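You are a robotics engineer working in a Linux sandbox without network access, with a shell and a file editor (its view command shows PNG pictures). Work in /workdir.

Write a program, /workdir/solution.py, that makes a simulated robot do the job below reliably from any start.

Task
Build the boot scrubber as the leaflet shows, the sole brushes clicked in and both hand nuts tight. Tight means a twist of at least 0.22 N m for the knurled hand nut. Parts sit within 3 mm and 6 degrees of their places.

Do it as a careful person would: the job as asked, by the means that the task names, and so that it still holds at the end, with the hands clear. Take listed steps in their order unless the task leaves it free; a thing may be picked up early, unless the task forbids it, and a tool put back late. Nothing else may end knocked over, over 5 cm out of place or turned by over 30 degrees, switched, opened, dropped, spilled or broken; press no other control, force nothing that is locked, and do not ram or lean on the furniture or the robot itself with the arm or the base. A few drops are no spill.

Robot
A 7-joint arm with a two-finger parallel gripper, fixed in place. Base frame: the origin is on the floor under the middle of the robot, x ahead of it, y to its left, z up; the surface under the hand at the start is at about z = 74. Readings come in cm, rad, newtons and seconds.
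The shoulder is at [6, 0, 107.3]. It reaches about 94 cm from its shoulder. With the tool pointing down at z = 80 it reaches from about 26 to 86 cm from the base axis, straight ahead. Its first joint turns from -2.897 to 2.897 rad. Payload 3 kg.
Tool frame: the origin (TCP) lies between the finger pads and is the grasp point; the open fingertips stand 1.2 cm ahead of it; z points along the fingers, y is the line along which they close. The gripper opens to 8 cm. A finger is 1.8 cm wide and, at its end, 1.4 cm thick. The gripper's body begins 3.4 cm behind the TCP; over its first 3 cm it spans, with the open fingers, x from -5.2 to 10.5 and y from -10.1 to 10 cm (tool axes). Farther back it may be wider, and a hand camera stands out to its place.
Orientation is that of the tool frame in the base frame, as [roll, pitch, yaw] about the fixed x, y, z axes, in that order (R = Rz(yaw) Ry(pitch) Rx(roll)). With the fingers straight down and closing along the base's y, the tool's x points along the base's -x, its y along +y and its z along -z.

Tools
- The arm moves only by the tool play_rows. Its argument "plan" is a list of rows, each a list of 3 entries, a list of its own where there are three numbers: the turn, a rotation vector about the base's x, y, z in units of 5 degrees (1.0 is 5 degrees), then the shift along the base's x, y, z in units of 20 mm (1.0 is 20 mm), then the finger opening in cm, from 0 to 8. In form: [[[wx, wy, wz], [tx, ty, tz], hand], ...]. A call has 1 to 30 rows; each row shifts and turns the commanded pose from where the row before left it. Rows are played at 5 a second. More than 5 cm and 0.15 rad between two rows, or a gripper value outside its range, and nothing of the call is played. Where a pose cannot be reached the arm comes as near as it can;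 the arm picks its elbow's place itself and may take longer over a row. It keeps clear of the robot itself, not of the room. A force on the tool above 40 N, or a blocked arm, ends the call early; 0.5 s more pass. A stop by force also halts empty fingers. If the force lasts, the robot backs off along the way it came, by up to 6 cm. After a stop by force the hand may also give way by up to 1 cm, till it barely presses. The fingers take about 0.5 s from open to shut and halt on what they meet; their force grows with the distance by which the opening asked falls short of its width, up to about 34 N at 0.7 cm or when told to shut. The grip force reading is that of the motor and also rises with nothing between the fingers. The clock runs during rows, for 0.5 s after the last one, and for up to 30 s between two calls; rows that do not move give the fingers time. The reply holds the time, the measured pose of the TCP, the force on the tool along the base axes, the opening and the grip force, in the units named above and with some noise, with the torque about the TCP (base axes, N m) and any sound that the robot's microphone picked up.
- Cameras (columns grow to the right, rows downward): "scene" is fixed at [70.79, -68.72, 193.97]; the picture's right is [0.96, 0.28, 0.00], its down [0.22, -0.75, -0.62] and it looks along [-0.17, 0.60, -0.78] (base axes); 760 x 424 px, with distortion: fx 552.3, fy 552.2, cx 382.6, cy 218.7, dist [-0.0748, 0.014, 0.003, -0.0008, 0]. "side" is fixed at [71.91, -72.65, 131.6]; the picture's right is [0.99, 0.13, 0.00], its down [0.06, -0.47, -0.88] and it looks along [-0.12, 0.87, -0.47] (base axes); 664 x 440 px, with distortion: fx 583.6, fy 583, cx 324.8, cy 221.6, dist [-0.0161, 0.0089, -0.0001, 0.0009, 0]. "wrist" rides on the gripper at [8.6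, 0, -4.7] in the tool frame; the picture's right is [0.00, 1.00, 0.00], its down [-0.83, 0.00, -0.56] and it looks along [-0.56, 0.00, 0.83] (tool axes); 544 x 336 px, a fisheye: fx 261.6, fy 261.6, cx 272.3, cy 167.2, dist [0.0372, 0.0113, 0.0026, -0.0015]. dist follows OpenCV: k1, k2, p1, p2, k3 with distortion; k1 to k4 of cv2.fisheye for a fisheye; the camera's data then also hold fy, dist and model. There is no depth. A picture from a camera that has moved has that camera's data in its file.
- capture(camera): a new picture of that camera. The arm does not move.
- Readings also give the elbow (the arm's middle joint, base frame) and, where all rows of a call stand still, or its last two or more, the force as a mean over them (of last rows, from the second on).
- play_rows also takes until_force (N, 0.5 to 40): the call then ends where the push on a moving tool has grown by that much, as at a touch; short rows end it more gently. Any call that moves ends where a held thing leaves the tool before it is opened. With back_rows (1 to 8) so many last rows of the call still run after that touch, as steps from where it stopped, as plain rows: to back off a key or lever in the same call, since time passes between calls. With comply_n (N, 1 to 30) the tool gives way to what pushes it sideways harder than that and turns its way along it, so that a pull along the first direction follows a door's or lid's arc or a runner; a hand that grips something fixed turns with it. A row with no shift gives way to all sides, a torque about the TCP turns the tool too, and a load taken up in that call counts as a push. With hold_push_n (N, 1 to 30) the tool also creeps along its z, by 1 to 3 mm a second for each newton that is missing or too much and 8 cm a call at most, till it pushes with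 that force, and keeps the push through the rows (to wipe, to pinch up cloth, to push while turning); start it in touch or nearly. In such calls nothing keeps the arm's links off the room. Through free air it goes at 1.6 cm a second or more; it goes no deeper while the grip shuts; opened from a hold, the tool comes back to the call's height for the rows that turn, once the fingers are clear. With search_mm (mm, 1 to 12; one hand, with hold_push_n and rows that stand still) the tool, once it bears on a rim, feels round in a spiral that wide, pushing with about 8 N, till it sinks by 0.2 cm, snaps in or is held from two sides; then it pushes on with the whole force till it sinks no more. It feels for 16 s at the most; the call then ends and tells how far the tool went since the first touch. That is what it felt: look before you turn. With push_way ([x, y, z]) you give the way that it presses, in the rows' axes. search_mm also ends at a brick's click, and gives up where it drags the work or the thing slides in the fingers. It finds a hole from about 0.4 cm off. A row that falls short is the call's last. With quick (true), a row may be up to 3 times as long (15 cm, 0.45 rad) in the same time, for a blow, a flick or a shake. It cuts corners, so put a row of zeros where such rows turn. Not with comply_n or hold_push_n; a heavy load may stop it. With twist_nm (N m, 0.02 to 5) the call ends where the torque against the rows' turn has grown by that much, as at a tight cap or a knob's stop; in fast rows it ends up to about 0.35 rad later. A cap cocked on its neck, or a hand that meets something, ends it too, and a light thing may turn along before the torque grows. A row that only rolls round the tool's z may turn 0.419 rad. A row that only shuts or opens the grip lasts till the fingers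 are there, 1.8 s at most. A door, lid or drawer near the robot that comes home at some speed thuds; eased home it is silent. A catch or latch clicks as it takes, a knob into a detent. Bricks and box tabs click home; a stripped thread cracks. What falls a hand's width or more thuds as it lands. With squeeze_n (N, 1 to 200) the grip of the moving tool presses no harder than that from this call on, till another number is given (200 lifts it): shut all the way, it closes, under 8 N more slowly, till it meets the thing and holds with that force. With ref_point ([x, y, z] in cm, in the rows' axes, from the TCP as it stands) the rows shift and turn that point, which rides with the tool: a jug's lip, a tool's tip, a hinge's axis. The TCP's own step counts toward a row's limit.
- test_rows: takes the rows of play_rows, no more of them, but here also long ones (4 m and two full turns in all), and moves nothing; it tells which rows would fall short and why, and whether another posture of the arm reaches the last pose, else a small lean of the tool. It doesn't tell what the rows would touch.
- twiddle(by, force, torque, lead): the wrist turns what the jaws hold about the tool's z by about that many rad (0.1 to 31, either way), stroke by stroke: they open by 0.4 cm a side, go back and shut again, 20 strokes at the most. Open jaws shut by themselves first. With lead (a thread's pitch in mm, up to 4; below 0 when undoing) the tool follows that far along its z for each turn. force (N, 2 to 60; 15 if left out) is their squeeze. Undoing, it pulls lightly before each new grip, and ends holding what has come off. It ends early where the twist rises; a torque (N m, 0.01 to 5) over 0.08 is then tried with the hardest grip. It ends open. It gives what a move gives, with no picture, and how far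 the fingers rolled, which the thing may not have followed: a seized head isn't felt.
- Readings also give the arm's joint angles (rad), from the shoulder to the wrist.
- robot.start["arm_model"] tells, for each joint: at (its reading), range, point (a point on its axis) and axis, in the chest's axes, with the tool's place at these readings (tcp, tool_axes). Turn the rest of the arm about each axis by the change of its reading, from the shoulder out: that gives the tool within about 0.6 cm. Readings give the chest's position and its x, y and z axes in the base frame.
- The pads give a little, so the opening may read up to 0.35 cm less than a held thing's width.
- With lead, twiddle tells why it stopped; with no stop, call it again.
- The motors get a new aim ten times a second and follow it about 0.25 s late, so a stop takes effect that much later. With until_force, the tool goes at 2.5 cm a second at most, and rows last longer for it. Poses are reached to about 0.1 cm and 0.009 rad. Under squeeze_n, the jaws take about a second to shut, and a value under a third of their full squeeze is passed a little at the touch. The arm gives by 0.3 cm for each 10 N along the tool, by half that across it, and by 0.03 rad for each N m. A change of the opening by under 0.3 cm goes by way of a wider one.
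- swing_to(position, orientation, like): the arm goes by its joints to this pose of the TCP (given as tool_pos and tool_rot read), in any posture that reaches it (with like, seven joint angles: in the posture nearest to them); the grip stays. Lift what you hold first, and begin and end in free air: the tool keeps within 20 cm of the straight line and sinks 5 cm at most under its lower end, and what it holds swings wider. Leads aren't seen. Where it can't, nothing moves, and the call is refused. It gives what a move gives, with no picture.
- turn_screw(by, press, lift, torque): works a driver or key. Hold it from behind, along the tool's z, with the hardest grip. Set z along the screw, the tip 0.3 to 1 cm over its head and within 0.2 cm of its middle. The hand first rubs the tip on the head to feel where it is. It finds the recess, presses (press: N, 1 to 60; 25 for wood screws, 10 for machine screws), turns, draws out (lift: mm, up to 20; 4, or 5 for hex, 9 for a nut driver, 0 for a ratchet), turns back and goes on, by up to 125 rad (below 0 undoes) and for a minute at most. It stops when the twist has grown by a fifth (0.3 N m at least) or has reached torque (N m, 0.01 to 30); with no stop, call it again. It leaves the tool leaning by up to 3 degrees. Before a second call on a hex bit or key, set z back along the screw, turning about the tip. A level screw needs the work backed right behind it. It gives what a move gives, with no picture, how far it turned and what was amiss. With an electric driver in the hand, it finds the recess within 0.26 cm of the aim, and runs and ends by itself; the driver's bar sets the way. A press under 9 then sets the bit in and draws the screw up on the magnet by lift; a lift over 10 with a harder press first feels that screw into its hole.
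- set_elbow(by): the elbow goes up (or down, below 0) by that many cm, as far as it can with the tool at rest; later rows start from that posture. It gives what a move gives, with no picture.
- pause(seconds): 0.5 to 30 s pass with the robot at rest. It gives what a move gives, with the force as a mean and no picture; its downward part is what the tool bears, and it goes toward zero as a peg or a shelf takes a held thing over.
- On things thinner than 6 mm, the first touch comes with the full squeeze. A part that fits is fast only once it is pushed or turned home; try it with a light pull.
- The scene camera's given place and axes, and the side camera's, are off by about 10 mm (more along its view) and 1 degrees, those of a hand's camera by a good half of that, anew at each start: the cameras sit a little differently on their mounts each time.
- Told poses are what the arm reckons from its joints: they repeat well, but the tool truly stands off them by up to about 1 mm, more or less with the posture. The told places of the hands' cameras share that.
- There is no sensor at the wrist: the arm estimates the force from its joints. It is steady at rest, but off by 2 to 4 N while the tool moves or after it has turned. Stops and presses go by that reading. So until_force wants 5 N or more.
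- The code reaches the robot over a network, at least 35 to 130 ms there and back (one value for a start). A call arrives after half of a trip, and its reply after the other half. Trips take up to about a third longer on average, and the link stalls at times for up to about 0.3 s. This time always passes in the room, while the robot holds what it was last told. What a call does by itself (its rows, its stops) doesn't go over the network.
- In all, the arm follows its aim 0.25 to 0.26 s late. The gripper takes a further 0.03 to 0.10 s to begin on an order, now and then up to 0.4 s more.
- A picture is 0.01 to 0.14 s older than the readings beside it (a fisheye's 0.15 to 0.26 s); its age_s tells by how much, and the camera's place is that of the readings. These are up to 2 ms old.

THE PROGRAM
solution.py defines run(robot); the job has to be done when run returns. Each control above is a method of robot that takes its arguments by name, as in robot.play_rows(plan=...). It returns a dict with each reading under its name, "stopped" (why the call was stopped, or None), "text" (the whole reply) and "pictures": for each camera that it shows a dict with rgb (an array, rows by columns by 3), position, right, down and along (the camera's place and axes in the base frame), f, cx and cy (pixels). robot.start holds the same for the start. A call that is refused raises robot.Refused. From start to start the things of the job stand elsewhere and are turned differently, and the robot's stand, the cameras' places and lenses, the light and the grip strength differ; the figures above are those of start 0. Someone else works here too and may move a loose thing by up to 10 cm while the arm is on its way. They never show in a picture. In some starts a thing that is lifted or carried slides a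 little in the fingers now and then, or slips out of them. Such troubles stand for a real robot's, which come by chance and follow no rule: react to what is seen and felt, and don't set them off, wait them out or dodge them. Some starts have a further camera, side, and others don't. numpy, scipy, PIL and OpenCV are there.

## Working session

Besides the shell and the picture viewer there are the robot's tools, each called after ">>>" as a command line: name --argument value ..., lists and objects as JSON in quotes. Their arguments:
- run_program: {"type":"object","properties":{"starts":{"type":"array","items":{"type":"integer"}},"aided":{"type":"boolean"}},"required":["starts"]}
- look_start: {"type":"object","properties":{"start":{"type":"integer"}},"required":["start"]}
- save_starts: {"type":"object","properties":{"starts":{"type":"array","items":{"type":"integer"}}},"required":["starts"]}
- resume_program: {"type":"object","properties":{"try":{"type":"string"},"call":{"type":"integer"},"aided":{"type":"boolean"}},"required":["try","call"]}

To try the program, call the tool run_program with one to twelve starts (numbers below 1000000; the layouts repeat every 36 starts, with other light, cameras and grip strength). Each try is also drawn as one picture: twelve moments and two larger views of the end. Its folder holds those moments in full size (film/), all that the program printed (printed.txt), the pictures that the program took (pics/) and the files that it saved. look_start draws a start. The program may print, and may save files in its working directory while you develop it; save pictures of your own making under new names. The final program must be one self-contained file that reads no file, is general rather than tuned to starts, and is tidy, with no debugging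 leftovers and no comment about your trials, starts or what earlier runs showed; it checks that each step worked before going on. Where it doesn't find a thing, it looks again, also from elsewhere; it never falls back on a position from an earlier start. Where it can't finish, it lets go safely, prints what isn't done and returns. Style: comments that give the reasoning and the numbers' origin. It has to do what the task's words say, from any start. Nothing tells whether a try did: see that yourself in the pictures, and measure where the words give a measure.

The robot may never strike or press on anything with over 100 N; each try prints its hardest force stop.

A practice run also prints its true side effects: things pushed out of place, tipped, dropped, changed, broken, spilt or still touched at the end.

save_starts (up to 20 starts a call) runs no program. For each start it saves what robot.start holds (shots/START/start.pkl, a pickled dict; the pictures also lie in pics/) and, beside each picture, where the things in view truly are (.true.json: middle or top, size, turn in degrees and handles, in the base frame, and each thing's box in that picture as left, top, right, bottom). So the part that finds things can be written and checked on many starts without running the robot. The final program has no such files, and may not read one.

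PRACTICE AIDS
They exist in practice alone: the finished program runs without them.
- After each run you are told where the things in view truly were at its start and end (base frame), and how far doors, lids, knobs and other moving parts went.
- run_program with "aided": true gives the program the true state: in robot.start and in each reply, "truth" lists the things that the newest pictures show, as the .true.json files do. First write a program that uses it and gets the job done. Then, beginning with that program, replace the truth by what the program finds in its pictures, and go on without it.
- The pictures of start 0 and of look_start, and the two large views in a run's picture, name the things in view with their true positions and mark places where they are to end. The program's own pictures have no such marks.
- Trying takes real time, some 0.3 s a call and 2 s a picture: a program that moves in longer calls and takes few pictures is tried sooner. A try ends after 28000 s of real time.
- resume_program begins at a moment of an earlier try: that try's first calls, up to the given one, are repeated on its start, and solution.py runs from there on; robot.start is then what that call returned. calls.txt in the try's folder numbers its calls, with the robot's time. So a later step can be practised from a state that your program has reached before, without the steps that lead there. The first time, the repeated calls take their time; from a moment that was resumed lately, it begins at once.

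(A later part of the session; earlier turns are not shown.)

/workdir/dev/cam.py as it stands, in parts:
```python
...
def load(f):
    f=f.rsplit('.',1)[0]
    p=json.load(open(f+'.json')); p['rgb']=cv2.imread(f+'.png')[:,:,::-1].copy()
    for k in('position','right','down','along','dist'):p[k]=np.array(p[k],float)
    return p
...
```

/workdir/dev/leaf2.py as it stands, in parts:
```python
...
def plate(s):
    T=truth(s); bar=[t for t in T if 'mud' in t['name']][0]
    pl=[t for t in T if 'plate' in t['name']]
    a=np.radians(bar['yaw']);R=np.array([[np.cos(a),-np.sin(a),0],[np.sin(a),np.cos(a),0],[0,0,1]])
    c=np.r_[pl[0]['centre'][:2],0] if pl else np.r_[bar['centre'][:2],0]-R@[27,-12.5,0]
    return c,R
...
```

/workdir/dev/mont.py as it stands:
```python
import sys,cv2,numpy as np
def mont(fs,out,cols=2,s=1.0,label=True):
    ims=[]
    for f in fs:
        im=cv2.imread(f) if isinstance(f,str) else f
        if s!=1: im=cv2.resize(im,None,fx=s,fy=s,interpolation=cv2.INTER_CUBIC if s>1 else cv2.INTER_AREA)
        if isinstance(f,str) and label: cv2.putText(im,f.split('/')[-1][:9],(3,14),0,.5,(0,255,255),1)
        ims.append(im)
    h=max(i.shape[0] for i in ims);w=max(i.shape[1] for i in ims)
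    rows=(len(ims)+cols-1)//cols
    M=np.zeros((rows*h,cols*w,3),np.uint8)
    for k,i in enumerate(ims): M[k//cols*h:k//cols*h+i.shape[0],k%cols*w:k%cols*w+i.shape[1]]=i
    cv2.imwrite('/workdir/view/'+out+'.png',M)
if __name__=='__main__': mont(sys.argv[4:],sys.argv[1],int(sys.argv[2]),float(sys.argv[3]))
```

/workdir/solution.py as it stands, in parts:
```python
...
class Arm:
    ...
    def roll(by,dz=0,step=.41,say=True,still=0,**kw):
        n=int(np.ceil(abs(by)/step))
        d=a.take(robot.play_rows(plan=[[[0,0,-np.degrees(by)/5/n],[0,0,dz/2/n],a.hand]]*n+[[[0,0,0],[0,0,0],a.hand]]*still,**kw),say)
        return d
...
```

View /workdir/view/a.png

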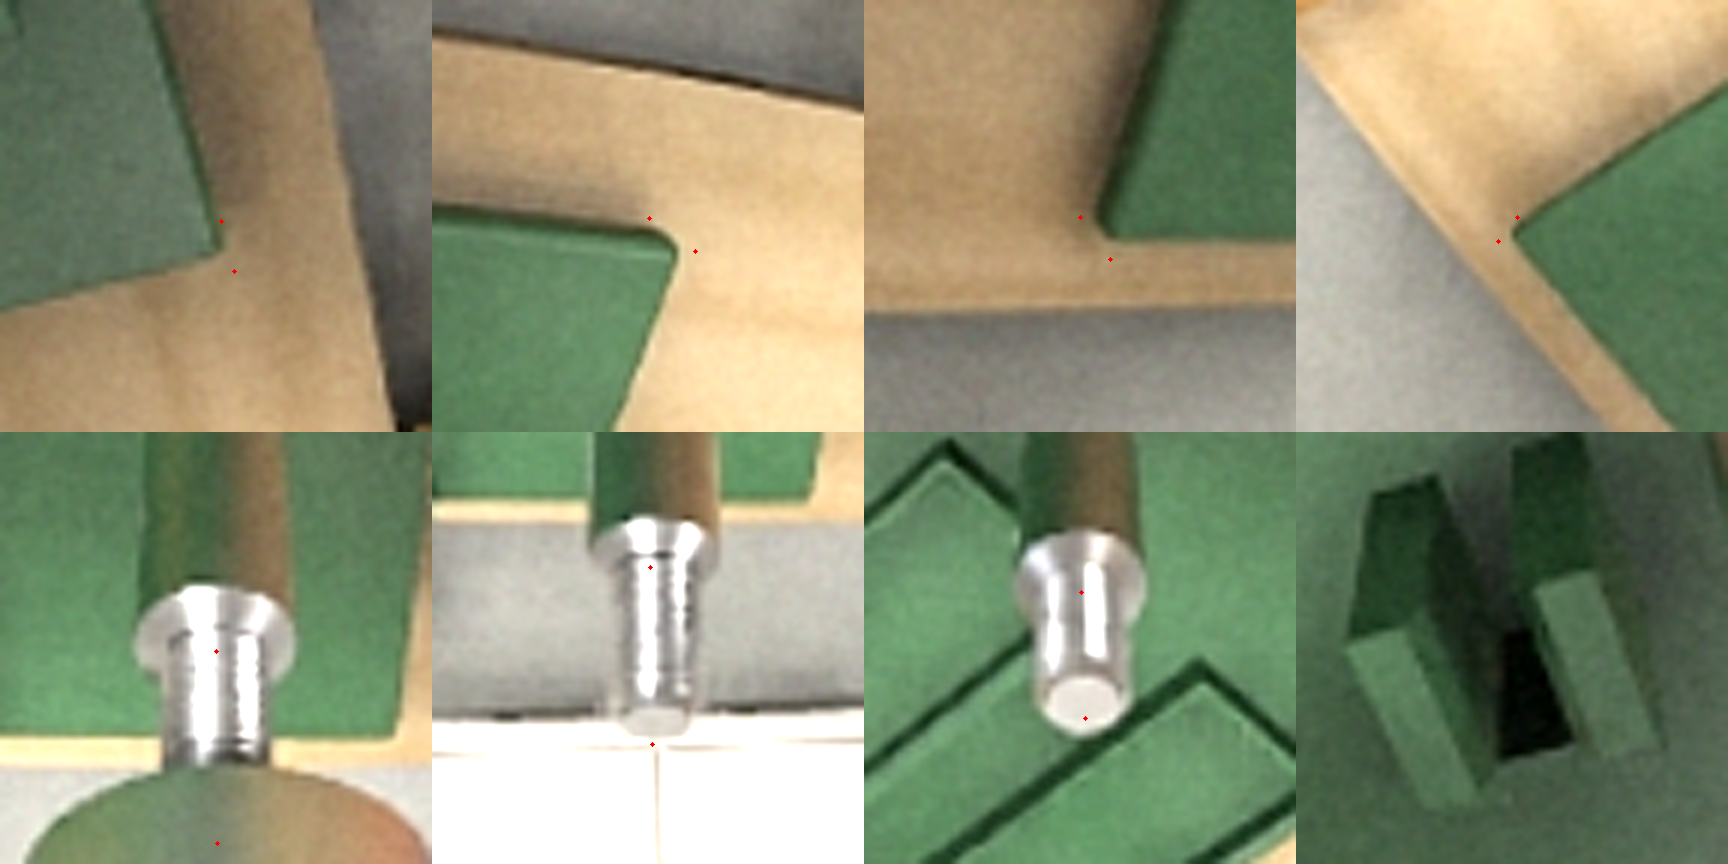

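```bash
mkdir -p /workdir/src; cd /workdir/src
cat > 00_head.py <<'E'
"""Builds the boot scrubber as its leaflet shows.

The leaflet's steps: (1) the plate, (2) four sole brushes into their pockets, (3) a spacer sleeve
on each post, (4-6) a red, a blue and a yellow bristle ring on each post, (7) the hand nuts,
collar down, (8) the mud bar into its slots.

All measuring is done by fitting the edges of simple models to the wrist camera's pictures. The
camera's mount is first calibrated on the plate. Each part is measured where it lies, again in
the fingers together with the plate, and is checked in its place before the next is fetched.

Lengths are in cm, angles in degrees, forces in N unless said otherwise. The kit's sizes were
measured in close pictures of the wrist camera; the hand's are from the robot's description.
"""
import itertools

import cv2
import numpy as np
from scipy.ndimage import gaussian_filter1d, maximum_filter
from scipy.optimize import least_squares
from scipy.spatial.transform import Rotation

X, Y, Z = np.eye(3)
BENCH_Z = 74.0
SHOULDER = np.array([6.0, 0.0, 107.3])

# The plate's frame: origin under its middle, x along the bench, y from the mud bar to the back.
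PLATE_TOP = 0.8
POCKET_YS = (11.0, 5.33, -0.33, -6.0)
POSTS = ((-8.8, 2.5), (8.8, 2.5))
POST_TOP = 11.4
POST_SHOULDER = 9.5   # here the 1.2 cm post narrows, by a cone, to its 0.8 cm thread
SLOT_Y = -11.5
SLOT_TOP = 3.0
LABEL = (-9.2, -7.5)  # the white maker's label tells the plate's front from its back


class Failed(Exception):
    """A step did not work; the text says what was seen or felt."""


# ---------------------------------------------------------------------------------------------
# Geometry
# ---------------------------------------------------------------------------------------------

def unit(v):
    return v / np.maximum(np.linalg.norm(v, axis=-1, keepdims=True), 1e-9)


def turn(vector):
    """The rotation matrix of a rotation vector given in degrees."""
    return Rotation.from_rotvec(vector, degrees=True).as_matrix()


def turn_vector(matrix):
    return Rotation.from_matrix(matrix).as_rotvec(degrees=True)


def angle_between(a, b):
    return np.degrees(np.arccos(np.clip(a @ b, -1, 1)))


def swing(a, b):
    """The shortest rotation vector that takes the direction a to b."""
    axis = np.cross(a, b)
    return unit(axis if axis.any() else X) * angle_between(a, b)


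def heading(v):
    return np.degrees(np.arctan2(v[1], v[0]))


def grid(*axes):
    return np.stack(np.meshgrid(*axes, indexing='ij'), -1).reshape(-1, len(axes)).astype(float)


def span(low, high, step):
    """Evenly spaced numbers from low to high, both included, at most step apart."""
    return np.linspace(low, high, int(np.ceil((high - low) / step - 1e-9)) + 1)


class Pose:
    """A rigid motion: pose(points) moves points, a @ b chains two of them."""

    def __init__(self, p=(0, 0, 0), R=np.eye(3)):
        self.p, self.R = np.array(p, float), R

    def __call__(self, points):
        return np.asarray(points, float) @ self.R.T + self.p

    def __matmul__(self, other):
        return Pose(self(other.p), self.R @ other.R)

    @property
    def inv(self):
        return Pose(-self.p @ self.R, self.R.T)

    @property
    def axis(self):
        return self.R[:, 2]

    def shifted(self, by):
        return Pose(self.p + by, self.R)

    def nudged(self, six):
        """Shifted by six[:3] and turned by six[3:], both in its own axes."""
        return self @ Pose(six[:3], turn(six[3:6]))

    def gap(self, other):
        """How far, and by what angle, another pose is from this one."""
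        return (np.linalg.norm(other.p - self.p),
                np.linalg.norm(turn_vector(other.R @ self.R.T)))


E
cat > 10_view.py <<'E'
# ---------------------------------------------------------------------------------------------
# Pictures
# ---------------------------------------------------------------------------------------------

BOARD_COLOUR = np.array([1.0, 0.83, 0.62])  # the parts board in neutral light; the white balance


def ramp(value, zero, one):
    return np.clip((value - zero) / (one - zero), 0, 1)


# Each feature is higher on its thing than beside it, by about 1 at a clear edge. They use log
# ratios of the channels (gr: green to red, bg: blue to green), which brightness doesn't change.
FEATURES = {
    'bright': lambda light, gr, bg: 3 * light,
    'dark': lambda light, gr, bg: -3 * light,
    'green': lambda light, gr, bg: ramp(gr, -0.1, 0.2) * ramp(bg, -0.03, -0.13),
    'board': lambda light, gr, bg: ramp(gr, 0.0, -0.1) * ramp(bg, -0.08, -0.22),
}


def finger_boxes(opening):
    """The finger tips and their stems, which lean outward, as (low, high) in the tool frame."""
    boxes = []
    for side in (-1, 1):
        for thick, near, far in ((1.4, -0.9, 1.2), (2.1, -1.8, -0.9), (2.9, -3.4, -1.8)):
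            ys = sorted((side * opening / 2, side * (opening / 2 + thick)))
            boxes.append(((-0.9, ys[0], near), (0.9, ys[1], far)))
    return boxes


class Camera:
    """What is learnt about a camera: how it sits off its told place, and its colour gains."""

    def __init__(self):
        self.mount = Pose()
        self.gains = np.ones(3)


class View:
    """One picture with its camera's geometry."""

    def __init__(self, picture, camera, tool=None, opening=None):
        self.picture, self.camera, self.tool, self.opening = picture, camera, tool, opening
        axes = np.column_stack([picture['right'], picture['down'], picture['along']])
        self.told = Pose(picture['position'], Rotation.from_matrix(axes).as_matrix())
        self.rgb = np.asarray(picture['rgb'], np.float32)
        self.cache = {}

    @property
    def pose(self):
        return self.told @ self.camera.mount

    def project(self, points):
        """Pixels of base-frame points, by OpenCV's fisheye or radial model."""
        lens, k = self.picture, self.picture.get('dist', np.zeros(5))
        x, y, z = np.moveaxis(self.pose.inv(points), -1, 0)
        if lens.get('model') == 'fisheye':
            r = np.maximum(np.hypot(x, y), 1e-9)
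            t = np.minimum(np.arctan2(r, z), 1.6)
            s = t * t
            scale = t * (1 + s * (k[0] + s * (k[1] + s * (k[2] + s * k[3])))) / r
            u, v = x * scale, y * scale
        else:
            # Far outside the picture the polynomial folds back, so such points are held out there.
            z = np.maximum(z, np.hypot(x, y) / 1.5 + 1e-9)
            x, y = x / z, y / z
            s = x * x + y * y
            scale = 1 + s * (k[0] + s * (k[1] + s * k[4]))
            u = x * scale + 2 * k[2] * x * y + k[3] * (s + 2 * x * x)
            v = y * scale + k[2] * (s + 2 * y * y) + 2 * k[3] * x * y
        return np.stack([u * lens['f'] + lens['cx'], v * lens.get('fy', lens['f']) + lens['cy']], -1)

    def layer(self, name):
        """A feature's image, or 'clear': 1 where neither the fingers nor the lens rim hide."""
        if name not in self.cache:
            if name == 'clear':
                self.cache[name] = self.clear_part()
            else:
                # The 6 grey levels keep the grain of dark pixels out of the ratios.
                rgb = cv2.GaussianBlur(self.rgb, (0, 0), 0.7) * self.camera.gains + 6
                r, g, b = np.moveaxis(np.log(rgb), -1, 0)
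                self.cache[name] = FEATURES[name](np.log(rgb.mean(-1)), g - r, b - g)
            self.cache[name] = self.cache[name].astype(np.float32)
        return self.cache[name]

    def clear_part(self):
        rows, columns = self.rgb.shape[:2]
        mask = np.zeros((rows, columns), np.uint8)
        mask[1:-1, 1:-1] = 1
        if self.tool is not None:
            v, u = np.mgrid[:rows, :columns]
            mask[np.hypot(u - columns / 2, v - rows / 2) > 0.55 * columns] = 0  # black corners
            for low, high in finger_boxes(self.opening):
                corners = self.project(self.tool(grid(*zip(low, high)))).round().astype(np.int32)
                cv2.fillConvexPoly(mask, cv2.convexHull(corners), 0)
        return cv2.erode(mask, np.ones((7, 7), np.uint8))

    def sample(self, name, pixels):
        """Values of 'rgb' or of a layer at the pixels, interpolated."""
        image = self.rgb if name == 'rgb' else self.layer(name)
        flat = pixels.reshape(-1, 2).astype(np.float32)
        padded = np.concatenate([flat, np.zeros((1024 - len(flat) % 1024, 2), np.float32)])
        values = cv2.remap(image, padded.reshape(-1, 1024, 2), None, cv2.INTER_LINEAR,
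                           borderMode=cv2.BORDER_REPLICATE)
        values = values.reshape((-1,) + image.shape[2:])[:len(flat)]
        return values.reshape(pixels.shape[:-1] + image.shape[2:])

    def at(self, name, points):
        return self.sample(name, self.project(points))

    def shows(self, point):
        return self.at('clear', point) > 0.5


E
cat > 30_fit.py <<'E'
# ---------------------------------------------------------------------------------------------
# Fitting models to pictures
# ---------------------------------------------------------------------------------------------

def contrast(views, shape, pose, shifts, width):
    """For each shift of the pose, how clearly the features drop across its edges (up to 1).

    The two samples lie `width` inside and outside of an edge, so errors of that size don't hurt.
    """
    total, count = np.zeros(len(shifts)), np.zeros(len(shifts))
    for view in views:
        for feature, points, normals in shape.edges(pose.inv(view.pose.p)):
            inner = view.project(pose(points - width * normals) + shifts[:, None])
            outer = view.project(pose(points + width * normals) + shifts[:, None])
            seen = view.sample('clear', outer)
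            drop = np.clip(view.sample(feature, inner) - view.sample(feature, outer), -1, 1)
            total += (drop * seen).sum(1)
            count += 0.7 * seen.sum(1) + 0.3 * len(points)  # hiding an edge mustn't pay
    return total / np.maximum(count, 1)


class Matches:
    """A model's edge points, each paired with the picture's edge within `reach` pixels of it."""

    def __init__(self, view, shape, pose, reach):
        self.view, self.seen, self.total = view, 0, 0
        found = [(np.zeros((0, 3)), np.zeros((0, 2)), np.zeros((0, 2)))]
        steps = np.arange(-np.ceil(reach) - 3, np.ceil(reach) + 3.1, 0.5)
        for feature, points, normals in shape.edges(pose.inv(view.pose.p)):
            pixels = view.project(pose(points))
            across = unit(view.project(pose(points + 0.02 * normals)) - pixels)
            lines = pixels[:, None] + across[:, None] * steps[:, None]
            # The feature says whether an edge is of the right kind. Its exact place is taken
            # from the plain colours, whose steepest slope stays put in a blurred picture.
            slope = gaussian_filter1d(view.sample('rgb', lines), 1.5, axis=1, order=1)
            slope = np.linalg.norm(slope, axis=2)
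            values = view.sample(feature, lines)
            drop = np.roll(values, 4, 1) - np.roll(values, -4, 1)
            before, after = np.roll(slope, 1, 1), np.roll(slope, -1, 1)
            merit = ((slope >= before) & (slope > after) & (abs(steps) <= reach)) * np.sqrt(slope)
            merit = merit * ramp(drop, 0.25, 0.8) * np.exp(-0.5 * (steps / reach) ** 2)
            best = np.arange(len(points)), merit.argmax(1)
            bend = np.minimum(before[best] - 2 * slope[best] + after[best], -1e-6)
            offset = steps[best[1]] + 0.25 * (before[best] - after[best]) / bend
            seen = view.sample('clear', pixels) > 0.5
            good = seen & (merit[best] > 0)
            found.append((points[good], (pixels + across * offset[:, None])[good], across[good]))
            self.seen += seen.sum()
            self.total += len(points)
        self.points, self.pixels, self.across = map(np.concatenate, zip(*found))

    def errors(self, pose):
        return ((self.view.project(pose(self.points)) - self.pixels) * self.across).sum(1)


def soften(errors, scale=0.7):
    """Pixel errors reshaped so that least squares all but ignores wrong pairs (Cauchy loss)."""
    return np.sign(errors) * scale * np.sqrt(np.log1p((errors / scale) ** 2))


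def refine(views, shape, pose, leeway, reaches=(5, 3, 2), expected=None):
    """Fits a pose to the edges. Returns it, with the share of its edge points that were found.

    leeway: by how much (3 shifts, 3 turns, own axes) it may be off the expected pose.
    """
    expected = expected or pose
    start = expected.inv @ pose
    six = np.concatenate([start.p, turn_vector(start.R)])
    for reach in reaches:
        matches = [Matches(view, shape, pose, reach) for view in views]

        def errors(six):
            trial = expected.nudged(six)
            return np.concatenate([soften(m.errors(trial)) for m in matches] + [six / leeway])

        six = least_squares(errors, six, x_scale=leeway, max_nfev=8).x
        pose = expected.nudged(six)
    found = sum((abs(m.errors(pose)) < shape.roughness).sum() for m in matches)
    return pose, found / max(sum(0.7 * m.seen + 0.3 * m.total for m in matches), 1)


def best_guesses(views, shape, poses, shifts, width, count=1):
    """Of the poses, each at its best shift, the few with the highest contrast."""
    ranked = []
    for pose in poses:
        scores = contrast(views, shape, pose, shifts, width)
        ranked.append((scores.max(), pose.shifted(shifts[scores.argmax()])))
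    return [pose for _, pose in sorted(ranked, key=lambda entry: -entry[0])[:count]]


def calibrate(views, camera, plate):
    """Finds the wrist camera's mount and the plate's pose together. Returns the plate's pose.

    The mount is told only to about 0.6 cm and 0.6 degrees. Its error turns with the hand while
    the plate stays, so views from several sides tell the two apart.
    """
    leeway = np.array([0.6] * 6 + [5, 5, 0.05, 0.1, 0.1, 10])
    numbers, flat = np.zeros(12), plate
    for reach in (14, 7, 3, 2):
        matches = [Matches(view, PLATE, plate, reach) for view in views]

        def errors(numbers):
            camera.mount = Pose().nudged(numbers[:6])
            trial = flat.nudged(numbers[6:])
            return np.concatenate([soften(m.errors(trial), reach / 4) for m in matches]
                                  + [numbers / leeway])

        numbers = least_squares(errors, numbers, max_nfev=15).x
        camera.mount, plate = Pose().nudged(numbers[:6]), flat.nudged(numbers[6:])
        for view in views:
            view.cache.pop('clear')
    return plate


E
cat > 20_shapes.py <<'E'
# ---------------------------------------------------------------------------------------------
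# Models of the things. Each has its origin in the middle of its underside and z up. edges(eye)
# lists what a camera at that point sees of it, as (feature, points, outward normals).
# ---------------------------------------------------------------------------------------------

def across_sight(points, tangents, outward, eye):
    """Normals of an edge that are square to the line of sight and point outward."""
    normals = unit(np.cross(tangents, points - eye))
    return normals * np.sign((normals * outward).sum(-1, keepdims=True))


def box_outline(low, high, rounding, eye, step):
    """The silhouette of a box with rounded edges: where a face that is seen meets a hidden one."""
    bounds = np.array([low, high], float) + [[rounding], [-rounding]]
    seen = [eye < bounds[0] - rounding, eye > bounds[1] + rounding]
    points, normals = [np.zeros((0, 3))], [np.zeros((0, 3))]
    for along, i, j in itertools.product(range(3), (0, 1), (0, 1)):
        a, b = (along + 1) % 3, (along + 2) % 3
        if seen[i][a] != seen[j][b]:
            ticks = span(*bounds[:, along], step)
            line, outward = np.zeros((len(ticks) - 1, 3)), np.zeros(3)
            line[:, along] = (ticks[1:] + ticks[:-1]) / 2
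            line[:, [a, b]] = bounds[i, a], bounds[j, b]
            outward[[a, b]] = i - 0.5, j - 0.5
            normals.append(across_sight(line, np.eye(3)[along], outward, eye))
            points.append(line + rounding * normals[-1])
    return np.concatenate(points), np.concatenate(normals)


class Slab:
    """A flat box of one colour."""
    roughness = 1.0  # pixels by which an edge may be off the model and still count as found

    def __init__(self, feature, size, rounding, step):
        self.feature, self.size, self.rounding, self.step = feature, np.array(size), rounding, step

    def edges(self, eye):
        low, high = self.size * [-0.5, -0.5, 0], self.size * [0.5, 0.5, 1]
        return [(self.feature, *box_outline(low, high, self.rounding, eye, self.step))]

    def covers(self, pose, points, margin=0.0):
        return (abs(pose.inv(points)[..., :2]) < self.size[:2] / 2 + margin).all(-1)


PLATE = Slab('green', (24, 27, PLATE_TOP), 0.2, 0.6)
BOARD = Slab('board', (76, 29, 0.6), 0.1, 1.5)


E
cat > /workdir/dev/build.sh <<'E'
cd /workdir; cat src/[0-9]*.py > dev/main.py; cat dev/main.py "$@" > solution.py
E
cd ../dev; sh build.sh; cat > t1.py <<'E'
from main import *
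import main, cam, time
from mont import mont
MOUNT=None
def wview(f,camera,opening=8):
    p=cam.load(f); v=View(p,camera)
    v.tool=v.told@Pose([8.65,.2,-4.58],np.column_stack([[0,1,0],unit(np.array([-.827,0,-.562])),unit(np.array([-.562,0,.827]))])).inv; v.opening=opening
    return v
for r in(.1,.15,.2,.25,.3):
    PLATE.rounding=r
    c=Camera(); vs=[wview(f'../runs/005_start15/pics/{n:03d}_wrist.png',c) for n in(22,24,27,29,32,34,36,39,41,43,46,49,54)]
    t=time.time(); P=calibrate(vs,c,Pose([50.5,9,74.6],turn(-90*Z)))
    e=np.concatenate([Matches(v,PLATE,P,2).errors(P) for v in vs])
    print(r,P.p.round(3),turn_vector(P.R).round(2),c.mount.p.round(3),turn_vector(c.mount.R).round(2),len(e),e.mean().round(3),e.std().round(3),round(time.time()-t,1))
ims=[]
for n,o in((24,8),(60,4),(65,0)):
    v=wview(f'../runs/005_start15/pics/{n:03d}_wrist.png',c,o); im=v.rgb.astype(np.uint8)[:,:,::-1].copy()
    cs,_=cv2.findContours(cv2.dilate(v.layer('clear').astype(np.uint8),np.ones((7,7),np.uint8)),cv2.RETR_LIST,cv2.CHAIN_APPROX_NONE); cv2.drawContours(im,cs,-1,(0,0,255),1); ims.append(im[220:])
mont(ims,'a',1,2)
E
python3 t1.py
```

```text
0.1 [50.499  9.107 74.43 ] [-0.000e+00  3.000e-02 -8.998e+01] [-0.274  0.101  0.7  ] [-0.07  0.64 -0.25] 1759 -0.017 0.392 1.1
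0.15 [50.5    9.107 74.451] [-1.000e-02  3.000e-02 -8.998e+01] [-0.273  0.104  0.712] [-0.07  0.63 -0.25] 1755 -0.022 0.379 1.0
0.2 [50.5    9.107 74.472] [-2.000e-02  3.000e-02 -8.997e+01] [-0.272  0.105  0.724] [-0.06  0.63 -0.26] 1755 -0.03 0.378 1.0
0.25 [50.501  9.107 74.492] [-2.000e-02  4.000e-02 -8.998e+01] [-0.27   0.106  0.738] [-0.05  0.63 -0.26] 1754 -0.04 0.388 1.0
0.3 [50.499  9.106 74.509] [-2.000e-02  5.000e-02 -8.999e+01] [-0.276  0.108  0.756] [-0.04  0.64 -0.25] 1717 -0.047 0.394 0.9
```

View /workdir/view/a.png

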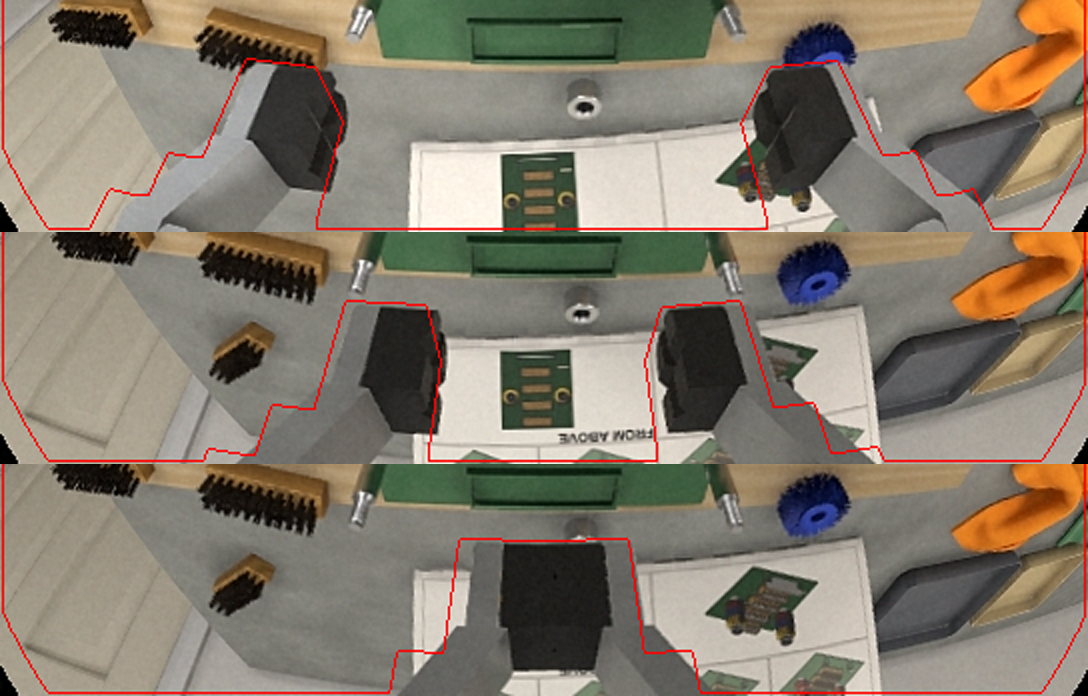

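```bash
cd /workdir; ls; ls src dev runs; wc -l src/* dev/*.py; cat dev/build.sh
```

```text
dev
pics
runs
shots
solution.py
src
start0
view
dev:
base0.py
build.sh
cal0.py
cal1.py
cal2.py
cam.py
leaf.py
leaf2.py
main.py
meas.py
mont.py
ov.py
ov2.py
pr.sh
t1.py
x15.npy

runs:
002_start1
004_start15
005_start15
006_start15
007_start15
008_start15
009_start15
010_start15

src:
00_head.py
10_view.py
20_shapes.py
30_fit.py
  113 src/00_head.py
  115 src/10_view.py
   48 src/20_shapes.py
  114 src/30_fit.py
   35 dev/base0.py
   58 dev/cal0.py
   25 dev/cal1.py
   23 dev/cal2.py
   42 dev/cam.py
   12 dev/leaf.py
   21 dev/leaf2.py
  390 dev/main.py
   27 dev/meas.py
   14 dev/mont.py
   14 dev/ov.py
   11 dev/ov2.py
   19 dev/t1.py
 1081 total
cd /workdir; cat src/[0-9]*.py > dev/main.py; cat dev/main.py "$@" > solution.py
```

```bash
cd /workdir; cat src/00_head.py src/10_view.py
```

```text
"""Builds the boot scrubber as its leaflet shows.

The leaflet's steps: (1) the plate, (2) four sole brushes into their pockets, (3) a spacer sleeve
on each post, (4-6) a red, a blue and a yellow bristle ring on each post, (7) the hand nuts,
collar down, (8) the mud bar into its slots.

All measuring is done by fitting the edges of simple models to the wrist camera's pictures. The
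camera's mount is first calibrated on the plate. Each part is measured where it lies, again in
the fingers together with the plate, and is checked in its place before the next is fetched.

Lengths are in cm, angles in degrees, forces in N unless said otherwise. The kit's sizes were
measured in close pictures of the wrist camera; the hand's are from the robot's description.
"""
import itertools

import cv2
import numpy as np
from scipy.ndimage import gaussian_filter1d, maximum_filter
from scipy.optimize import least_squares
from scipy.spatial.transform import Rotation

X, Y, Z = np.eye(3)
BENCH_Z = 74.0
SHOULDER = np.array([6.0, 0.0, 107.3])

# The plate's frame: origin under its middle, x along the bench, y from the mud bar to the back.
PLATE_TOP = 0.8
POCKET_YS = (11.0, 5.33, -0.33, -6.0)
POSTS = ((-8.8, 2.5), (8.8, 2.5))
POST_TOP = 11.4
POST_SHOULDER = 9.5   # here the 1.2 cm post narrows, by a cone, to its 0.8 cm thread
SLOT_Y = -11.5
SLOT_TOP = 3.0
LABEL = (-9.2, -7.5)  # the white maker's label tells the plate's front from its back


class Failed(Exception):
    """A step did not work; the text says what was seen or felt."""


# ---------------------------------------------------------------------------------------------
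# Geometry
# ---------------------------------------------------------------------------------------------

def unit(v):
    return v / np.maximum(np.linalg.norm(v, axis=-1, keepdims=True), 1e-9)


def turn(vector):
    """The rotation matrix of a rotation vector given in degrees."""
    return Rotation.from_rotvec(vector, degrees=True).as_matrix()


def turn_vector(matrix):
    return Rotation.from_matrix(matrix).as_rotvec(degrees=True)


def angle_between(a, b):
    return np.degrees(np.arccos(np.clip(a @ b, -1, 1)))


def swing(a, b):
    """The shortest rotation vector that takes the direction a to b."""
    axis = np.cross(a, b)
    return unit(axis if axis.any() else X) * angle_between(a, b)


def heading(v):
    return np.degrees(np.arctan2(v[1], v[0]))


def grid(*axes):
    return np.stack(np.meshgrid(*axes, indexing='ij'), -1).reshape(-1, len(axes)).astype(float)


def span(low, high, step):
    """Evenly spaced numbers from low to high, both included, at most step apart."""
    return np.linspace(low, high, int(np.ceil((high - low) / step - 1e-9)) + 1)


class Pose:
    """A rigid motion: pose(points) moves points, a @ b chains two of them."""

    def __init__(self, p=(0, 0, 0), R=np.eye(3)):
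        self.p, self.R = np.array(p, float), R

    def __call__(self, points):
        return np.asarray(points, float) @ self.R.T + self.p

    def __matmul__(self, other):
        return Pose(self(other.p), self.R @ other.R)

    @property
    def inv(self):
        return Pose(-self.p @ self.R, self.R.T)

    @property
    def axis(self):
        return self.R[:, 2]

    def shifted(self, by):
        return Pose(self.p + by, self.R)

    def nudged(self, six):
        """Shifted by six[:3] and turned by six[3:], both in its own axes."""
        return self @ Pose(six[:3], turn(six[3:6]))

    def gap(self, other):
        """How far, and by what angle, another pose is from this one."""
        return (np.linalg.norm(other.p - self.p),
                np.linalg.norm(turn_vector(other.R @ self.R.T)))


# ---------------------------------------------------------------------------------------------
# Pictures
# ---------------------------------------------------------------------------------------------

BOARD_COLOUR = np.array([1.0, 0.83, 0.62])  # the parts board in neutral light; the white balance


def ramp(value, zero, one):
    return np.clip((value - zero) / (one - zero), 0, 1)


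# Each feature is higher on its thing than beside it, by about 1 at a clear edge. They use log
# ratios of the channels (gr: green to red, bg: blue to green), which brightness doesn't change.
FEATURES = {
    'bright': lambda light, gr, bg: 3 * light,
    'dark': lambda light, gr, bg: -3 * light,
    'green': lambda light, gr, bg: ramp(gr, -0.1, 0.2) * ramp(bg, -0.03, -0.13),
    'board': lambda light, gr, bg: ramp(gr, 0.0, -0.1) * ramp(bg, -0.08, -0.22),
}


def finger_boxes(opening):
    """The finger tips and their stems, which lean outward, as (low, high) in the tool frame."""
    boxes = []
    for side in (-1, 1):
        for thick, near, far in ((1.4, -0.9, 1.2), (2.1, -1.8, -0.9), (2.9, -3.4, -1.8)):
            ys = sorted((side * opening / 2, side * (opening / 2 + thick)))
            boxes.append(((-0.9, ys[0], near), (0.9, ys[1], far)))
    return boxes


class Camera:
    """What is learnt about a camera: how it sits off its told place, and its colour gains."""

    def __init__(self):
        self.mount = Pose()
        self.gains = np.ones(3)


class View:
    """One picture with its camera's geometry."""

    def __init__(self, picture, camera, tool=None, opening=None):
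        self.picture, self.camera, self.tool, self.opening = picture, camera, tool, opening
        axes = np.column_stack([picture['right'], picture['down'], picture['along']])
        self.told = Pose(picture['position'], Rotation.from_matrix(axes).as_matrix())
        self.rgb = np.asarray(picture['rgb'], np.float32)
        self.cache = {}

    @property
    def pose(self):
        return self.told @ self.camera.mount

    def project(self, points):
        """Pixels of base-frame points, by OpenCV's fisheye or radial model."""
        lens, k = self.picture, self.picture.get('dist', np.zeros(5))
        x, y, z = np.moveaxis(self.pose.inv(points), -1, 0)
        if lens.get('model') == 'fisheye':
            r = np.maximum(np.hypot(x, y), 1e-9)
            t = np.minimum(np.arctan2(r, z), 1.6)
            s = t * t
            scale = t * (1 + s * (k[0] + s * (k[1] + s * (k[2] + s * k[3])))) / r
            u, v = x * scale, y * scale
        else:
            # Far outside the picture the polynomial folds back, so such points are held out there.
            z = np.maximum(z, np.hypot(x, y) / 1.5 + 1e-9)
            x, y = x / z, y / z
            s = x * x + y * y
            scale = 1 + s * (k[0] + s * (k[1] + s * k[4]))
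            u = x * scale + 2 * k[2] * x * y + k[3] * (s + 2 * x * x)
            v = y * scale + k[2] * (s + 2 * y * y) + 2 * k[3] * x * y
        return np.stack([u * lens['f'] + lens['cx'], v * lens.get('fy', lens['f']) + lens['cy']], -1)

    def layer(self, name):
        """A feature's image, or 'clear': 1 where neither the fingers nor the lens rim hide."""
        if name not in self.cache:
            if name == 'clear':
                self.cache[name] = self.clear_part()
            else:
                # The 6 grey levels keep the grain of dark pixels out of the ratios.
                rgb = cv2.GaussianBlur(self.rgb, (0, 0), 0.7) * self.camera.gains + 6
                r, g, b = np.moveaxis(np.log(rgb), -1, 0)
                self.cache[name] = FEATURES[name](np.log(rgb.mean(-1)), g - r, b - g)
            self.cache[name] = self.cache[name].astype(np.float32)
        return self.cache[name]

    def clear_part(self):
        rows, columns = self.rgb.shape[:2]
        mask = np.zeros((rows, columns), np.uint8)
        mask[1:-1, 1:-1] = 1
        if self.tool is not None:
            v, u = np.mgrid[:rows, :columns]
            mask[np.hypot(u - columns / 2, v - rows / 2) > 0.55 * columns] = 0  # black corners
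            for low, high in finger_boxes(self.opening):
                corners = self.project(self.tool(grid(*zip(low, high)))).round().astype(np.int32)
                cv2.fillConvexPoly(mask, cv2.convexHull(corners), 0)
        return cv2.erode(mask, np.ones((7, 7), np.uint8))

    def sample(self, name, pixels):
        """Values of 'rgb' or of a layer at the pixels, interpolated."""
        image = self.rgb if name == 'rgb' else self.layer(name)
        flat = pixels.reshape(-1, 2).astype(np.float32)
        padded = np.concatenate([flat, np.zeros((1024 - len(flat) % 1024, 2), np.float32)])
        values = cv2.remap(image, padded.reshape(-1, 1024, 2), None, cv2.INTER_LINEAR,
                           borderMode=cv2.BORDER_REPLICATE)
        values = values.reshape((-1,) + image.shape[2:])[:len(flat)]
        return values.reshape(pixels.shape[:-1] + image.shape[2:])

    def at(self, name, points):
        return self.sample(name, self.project(points))

    def shows(self, point):
        return self.at('clear', point) > 0.5
```

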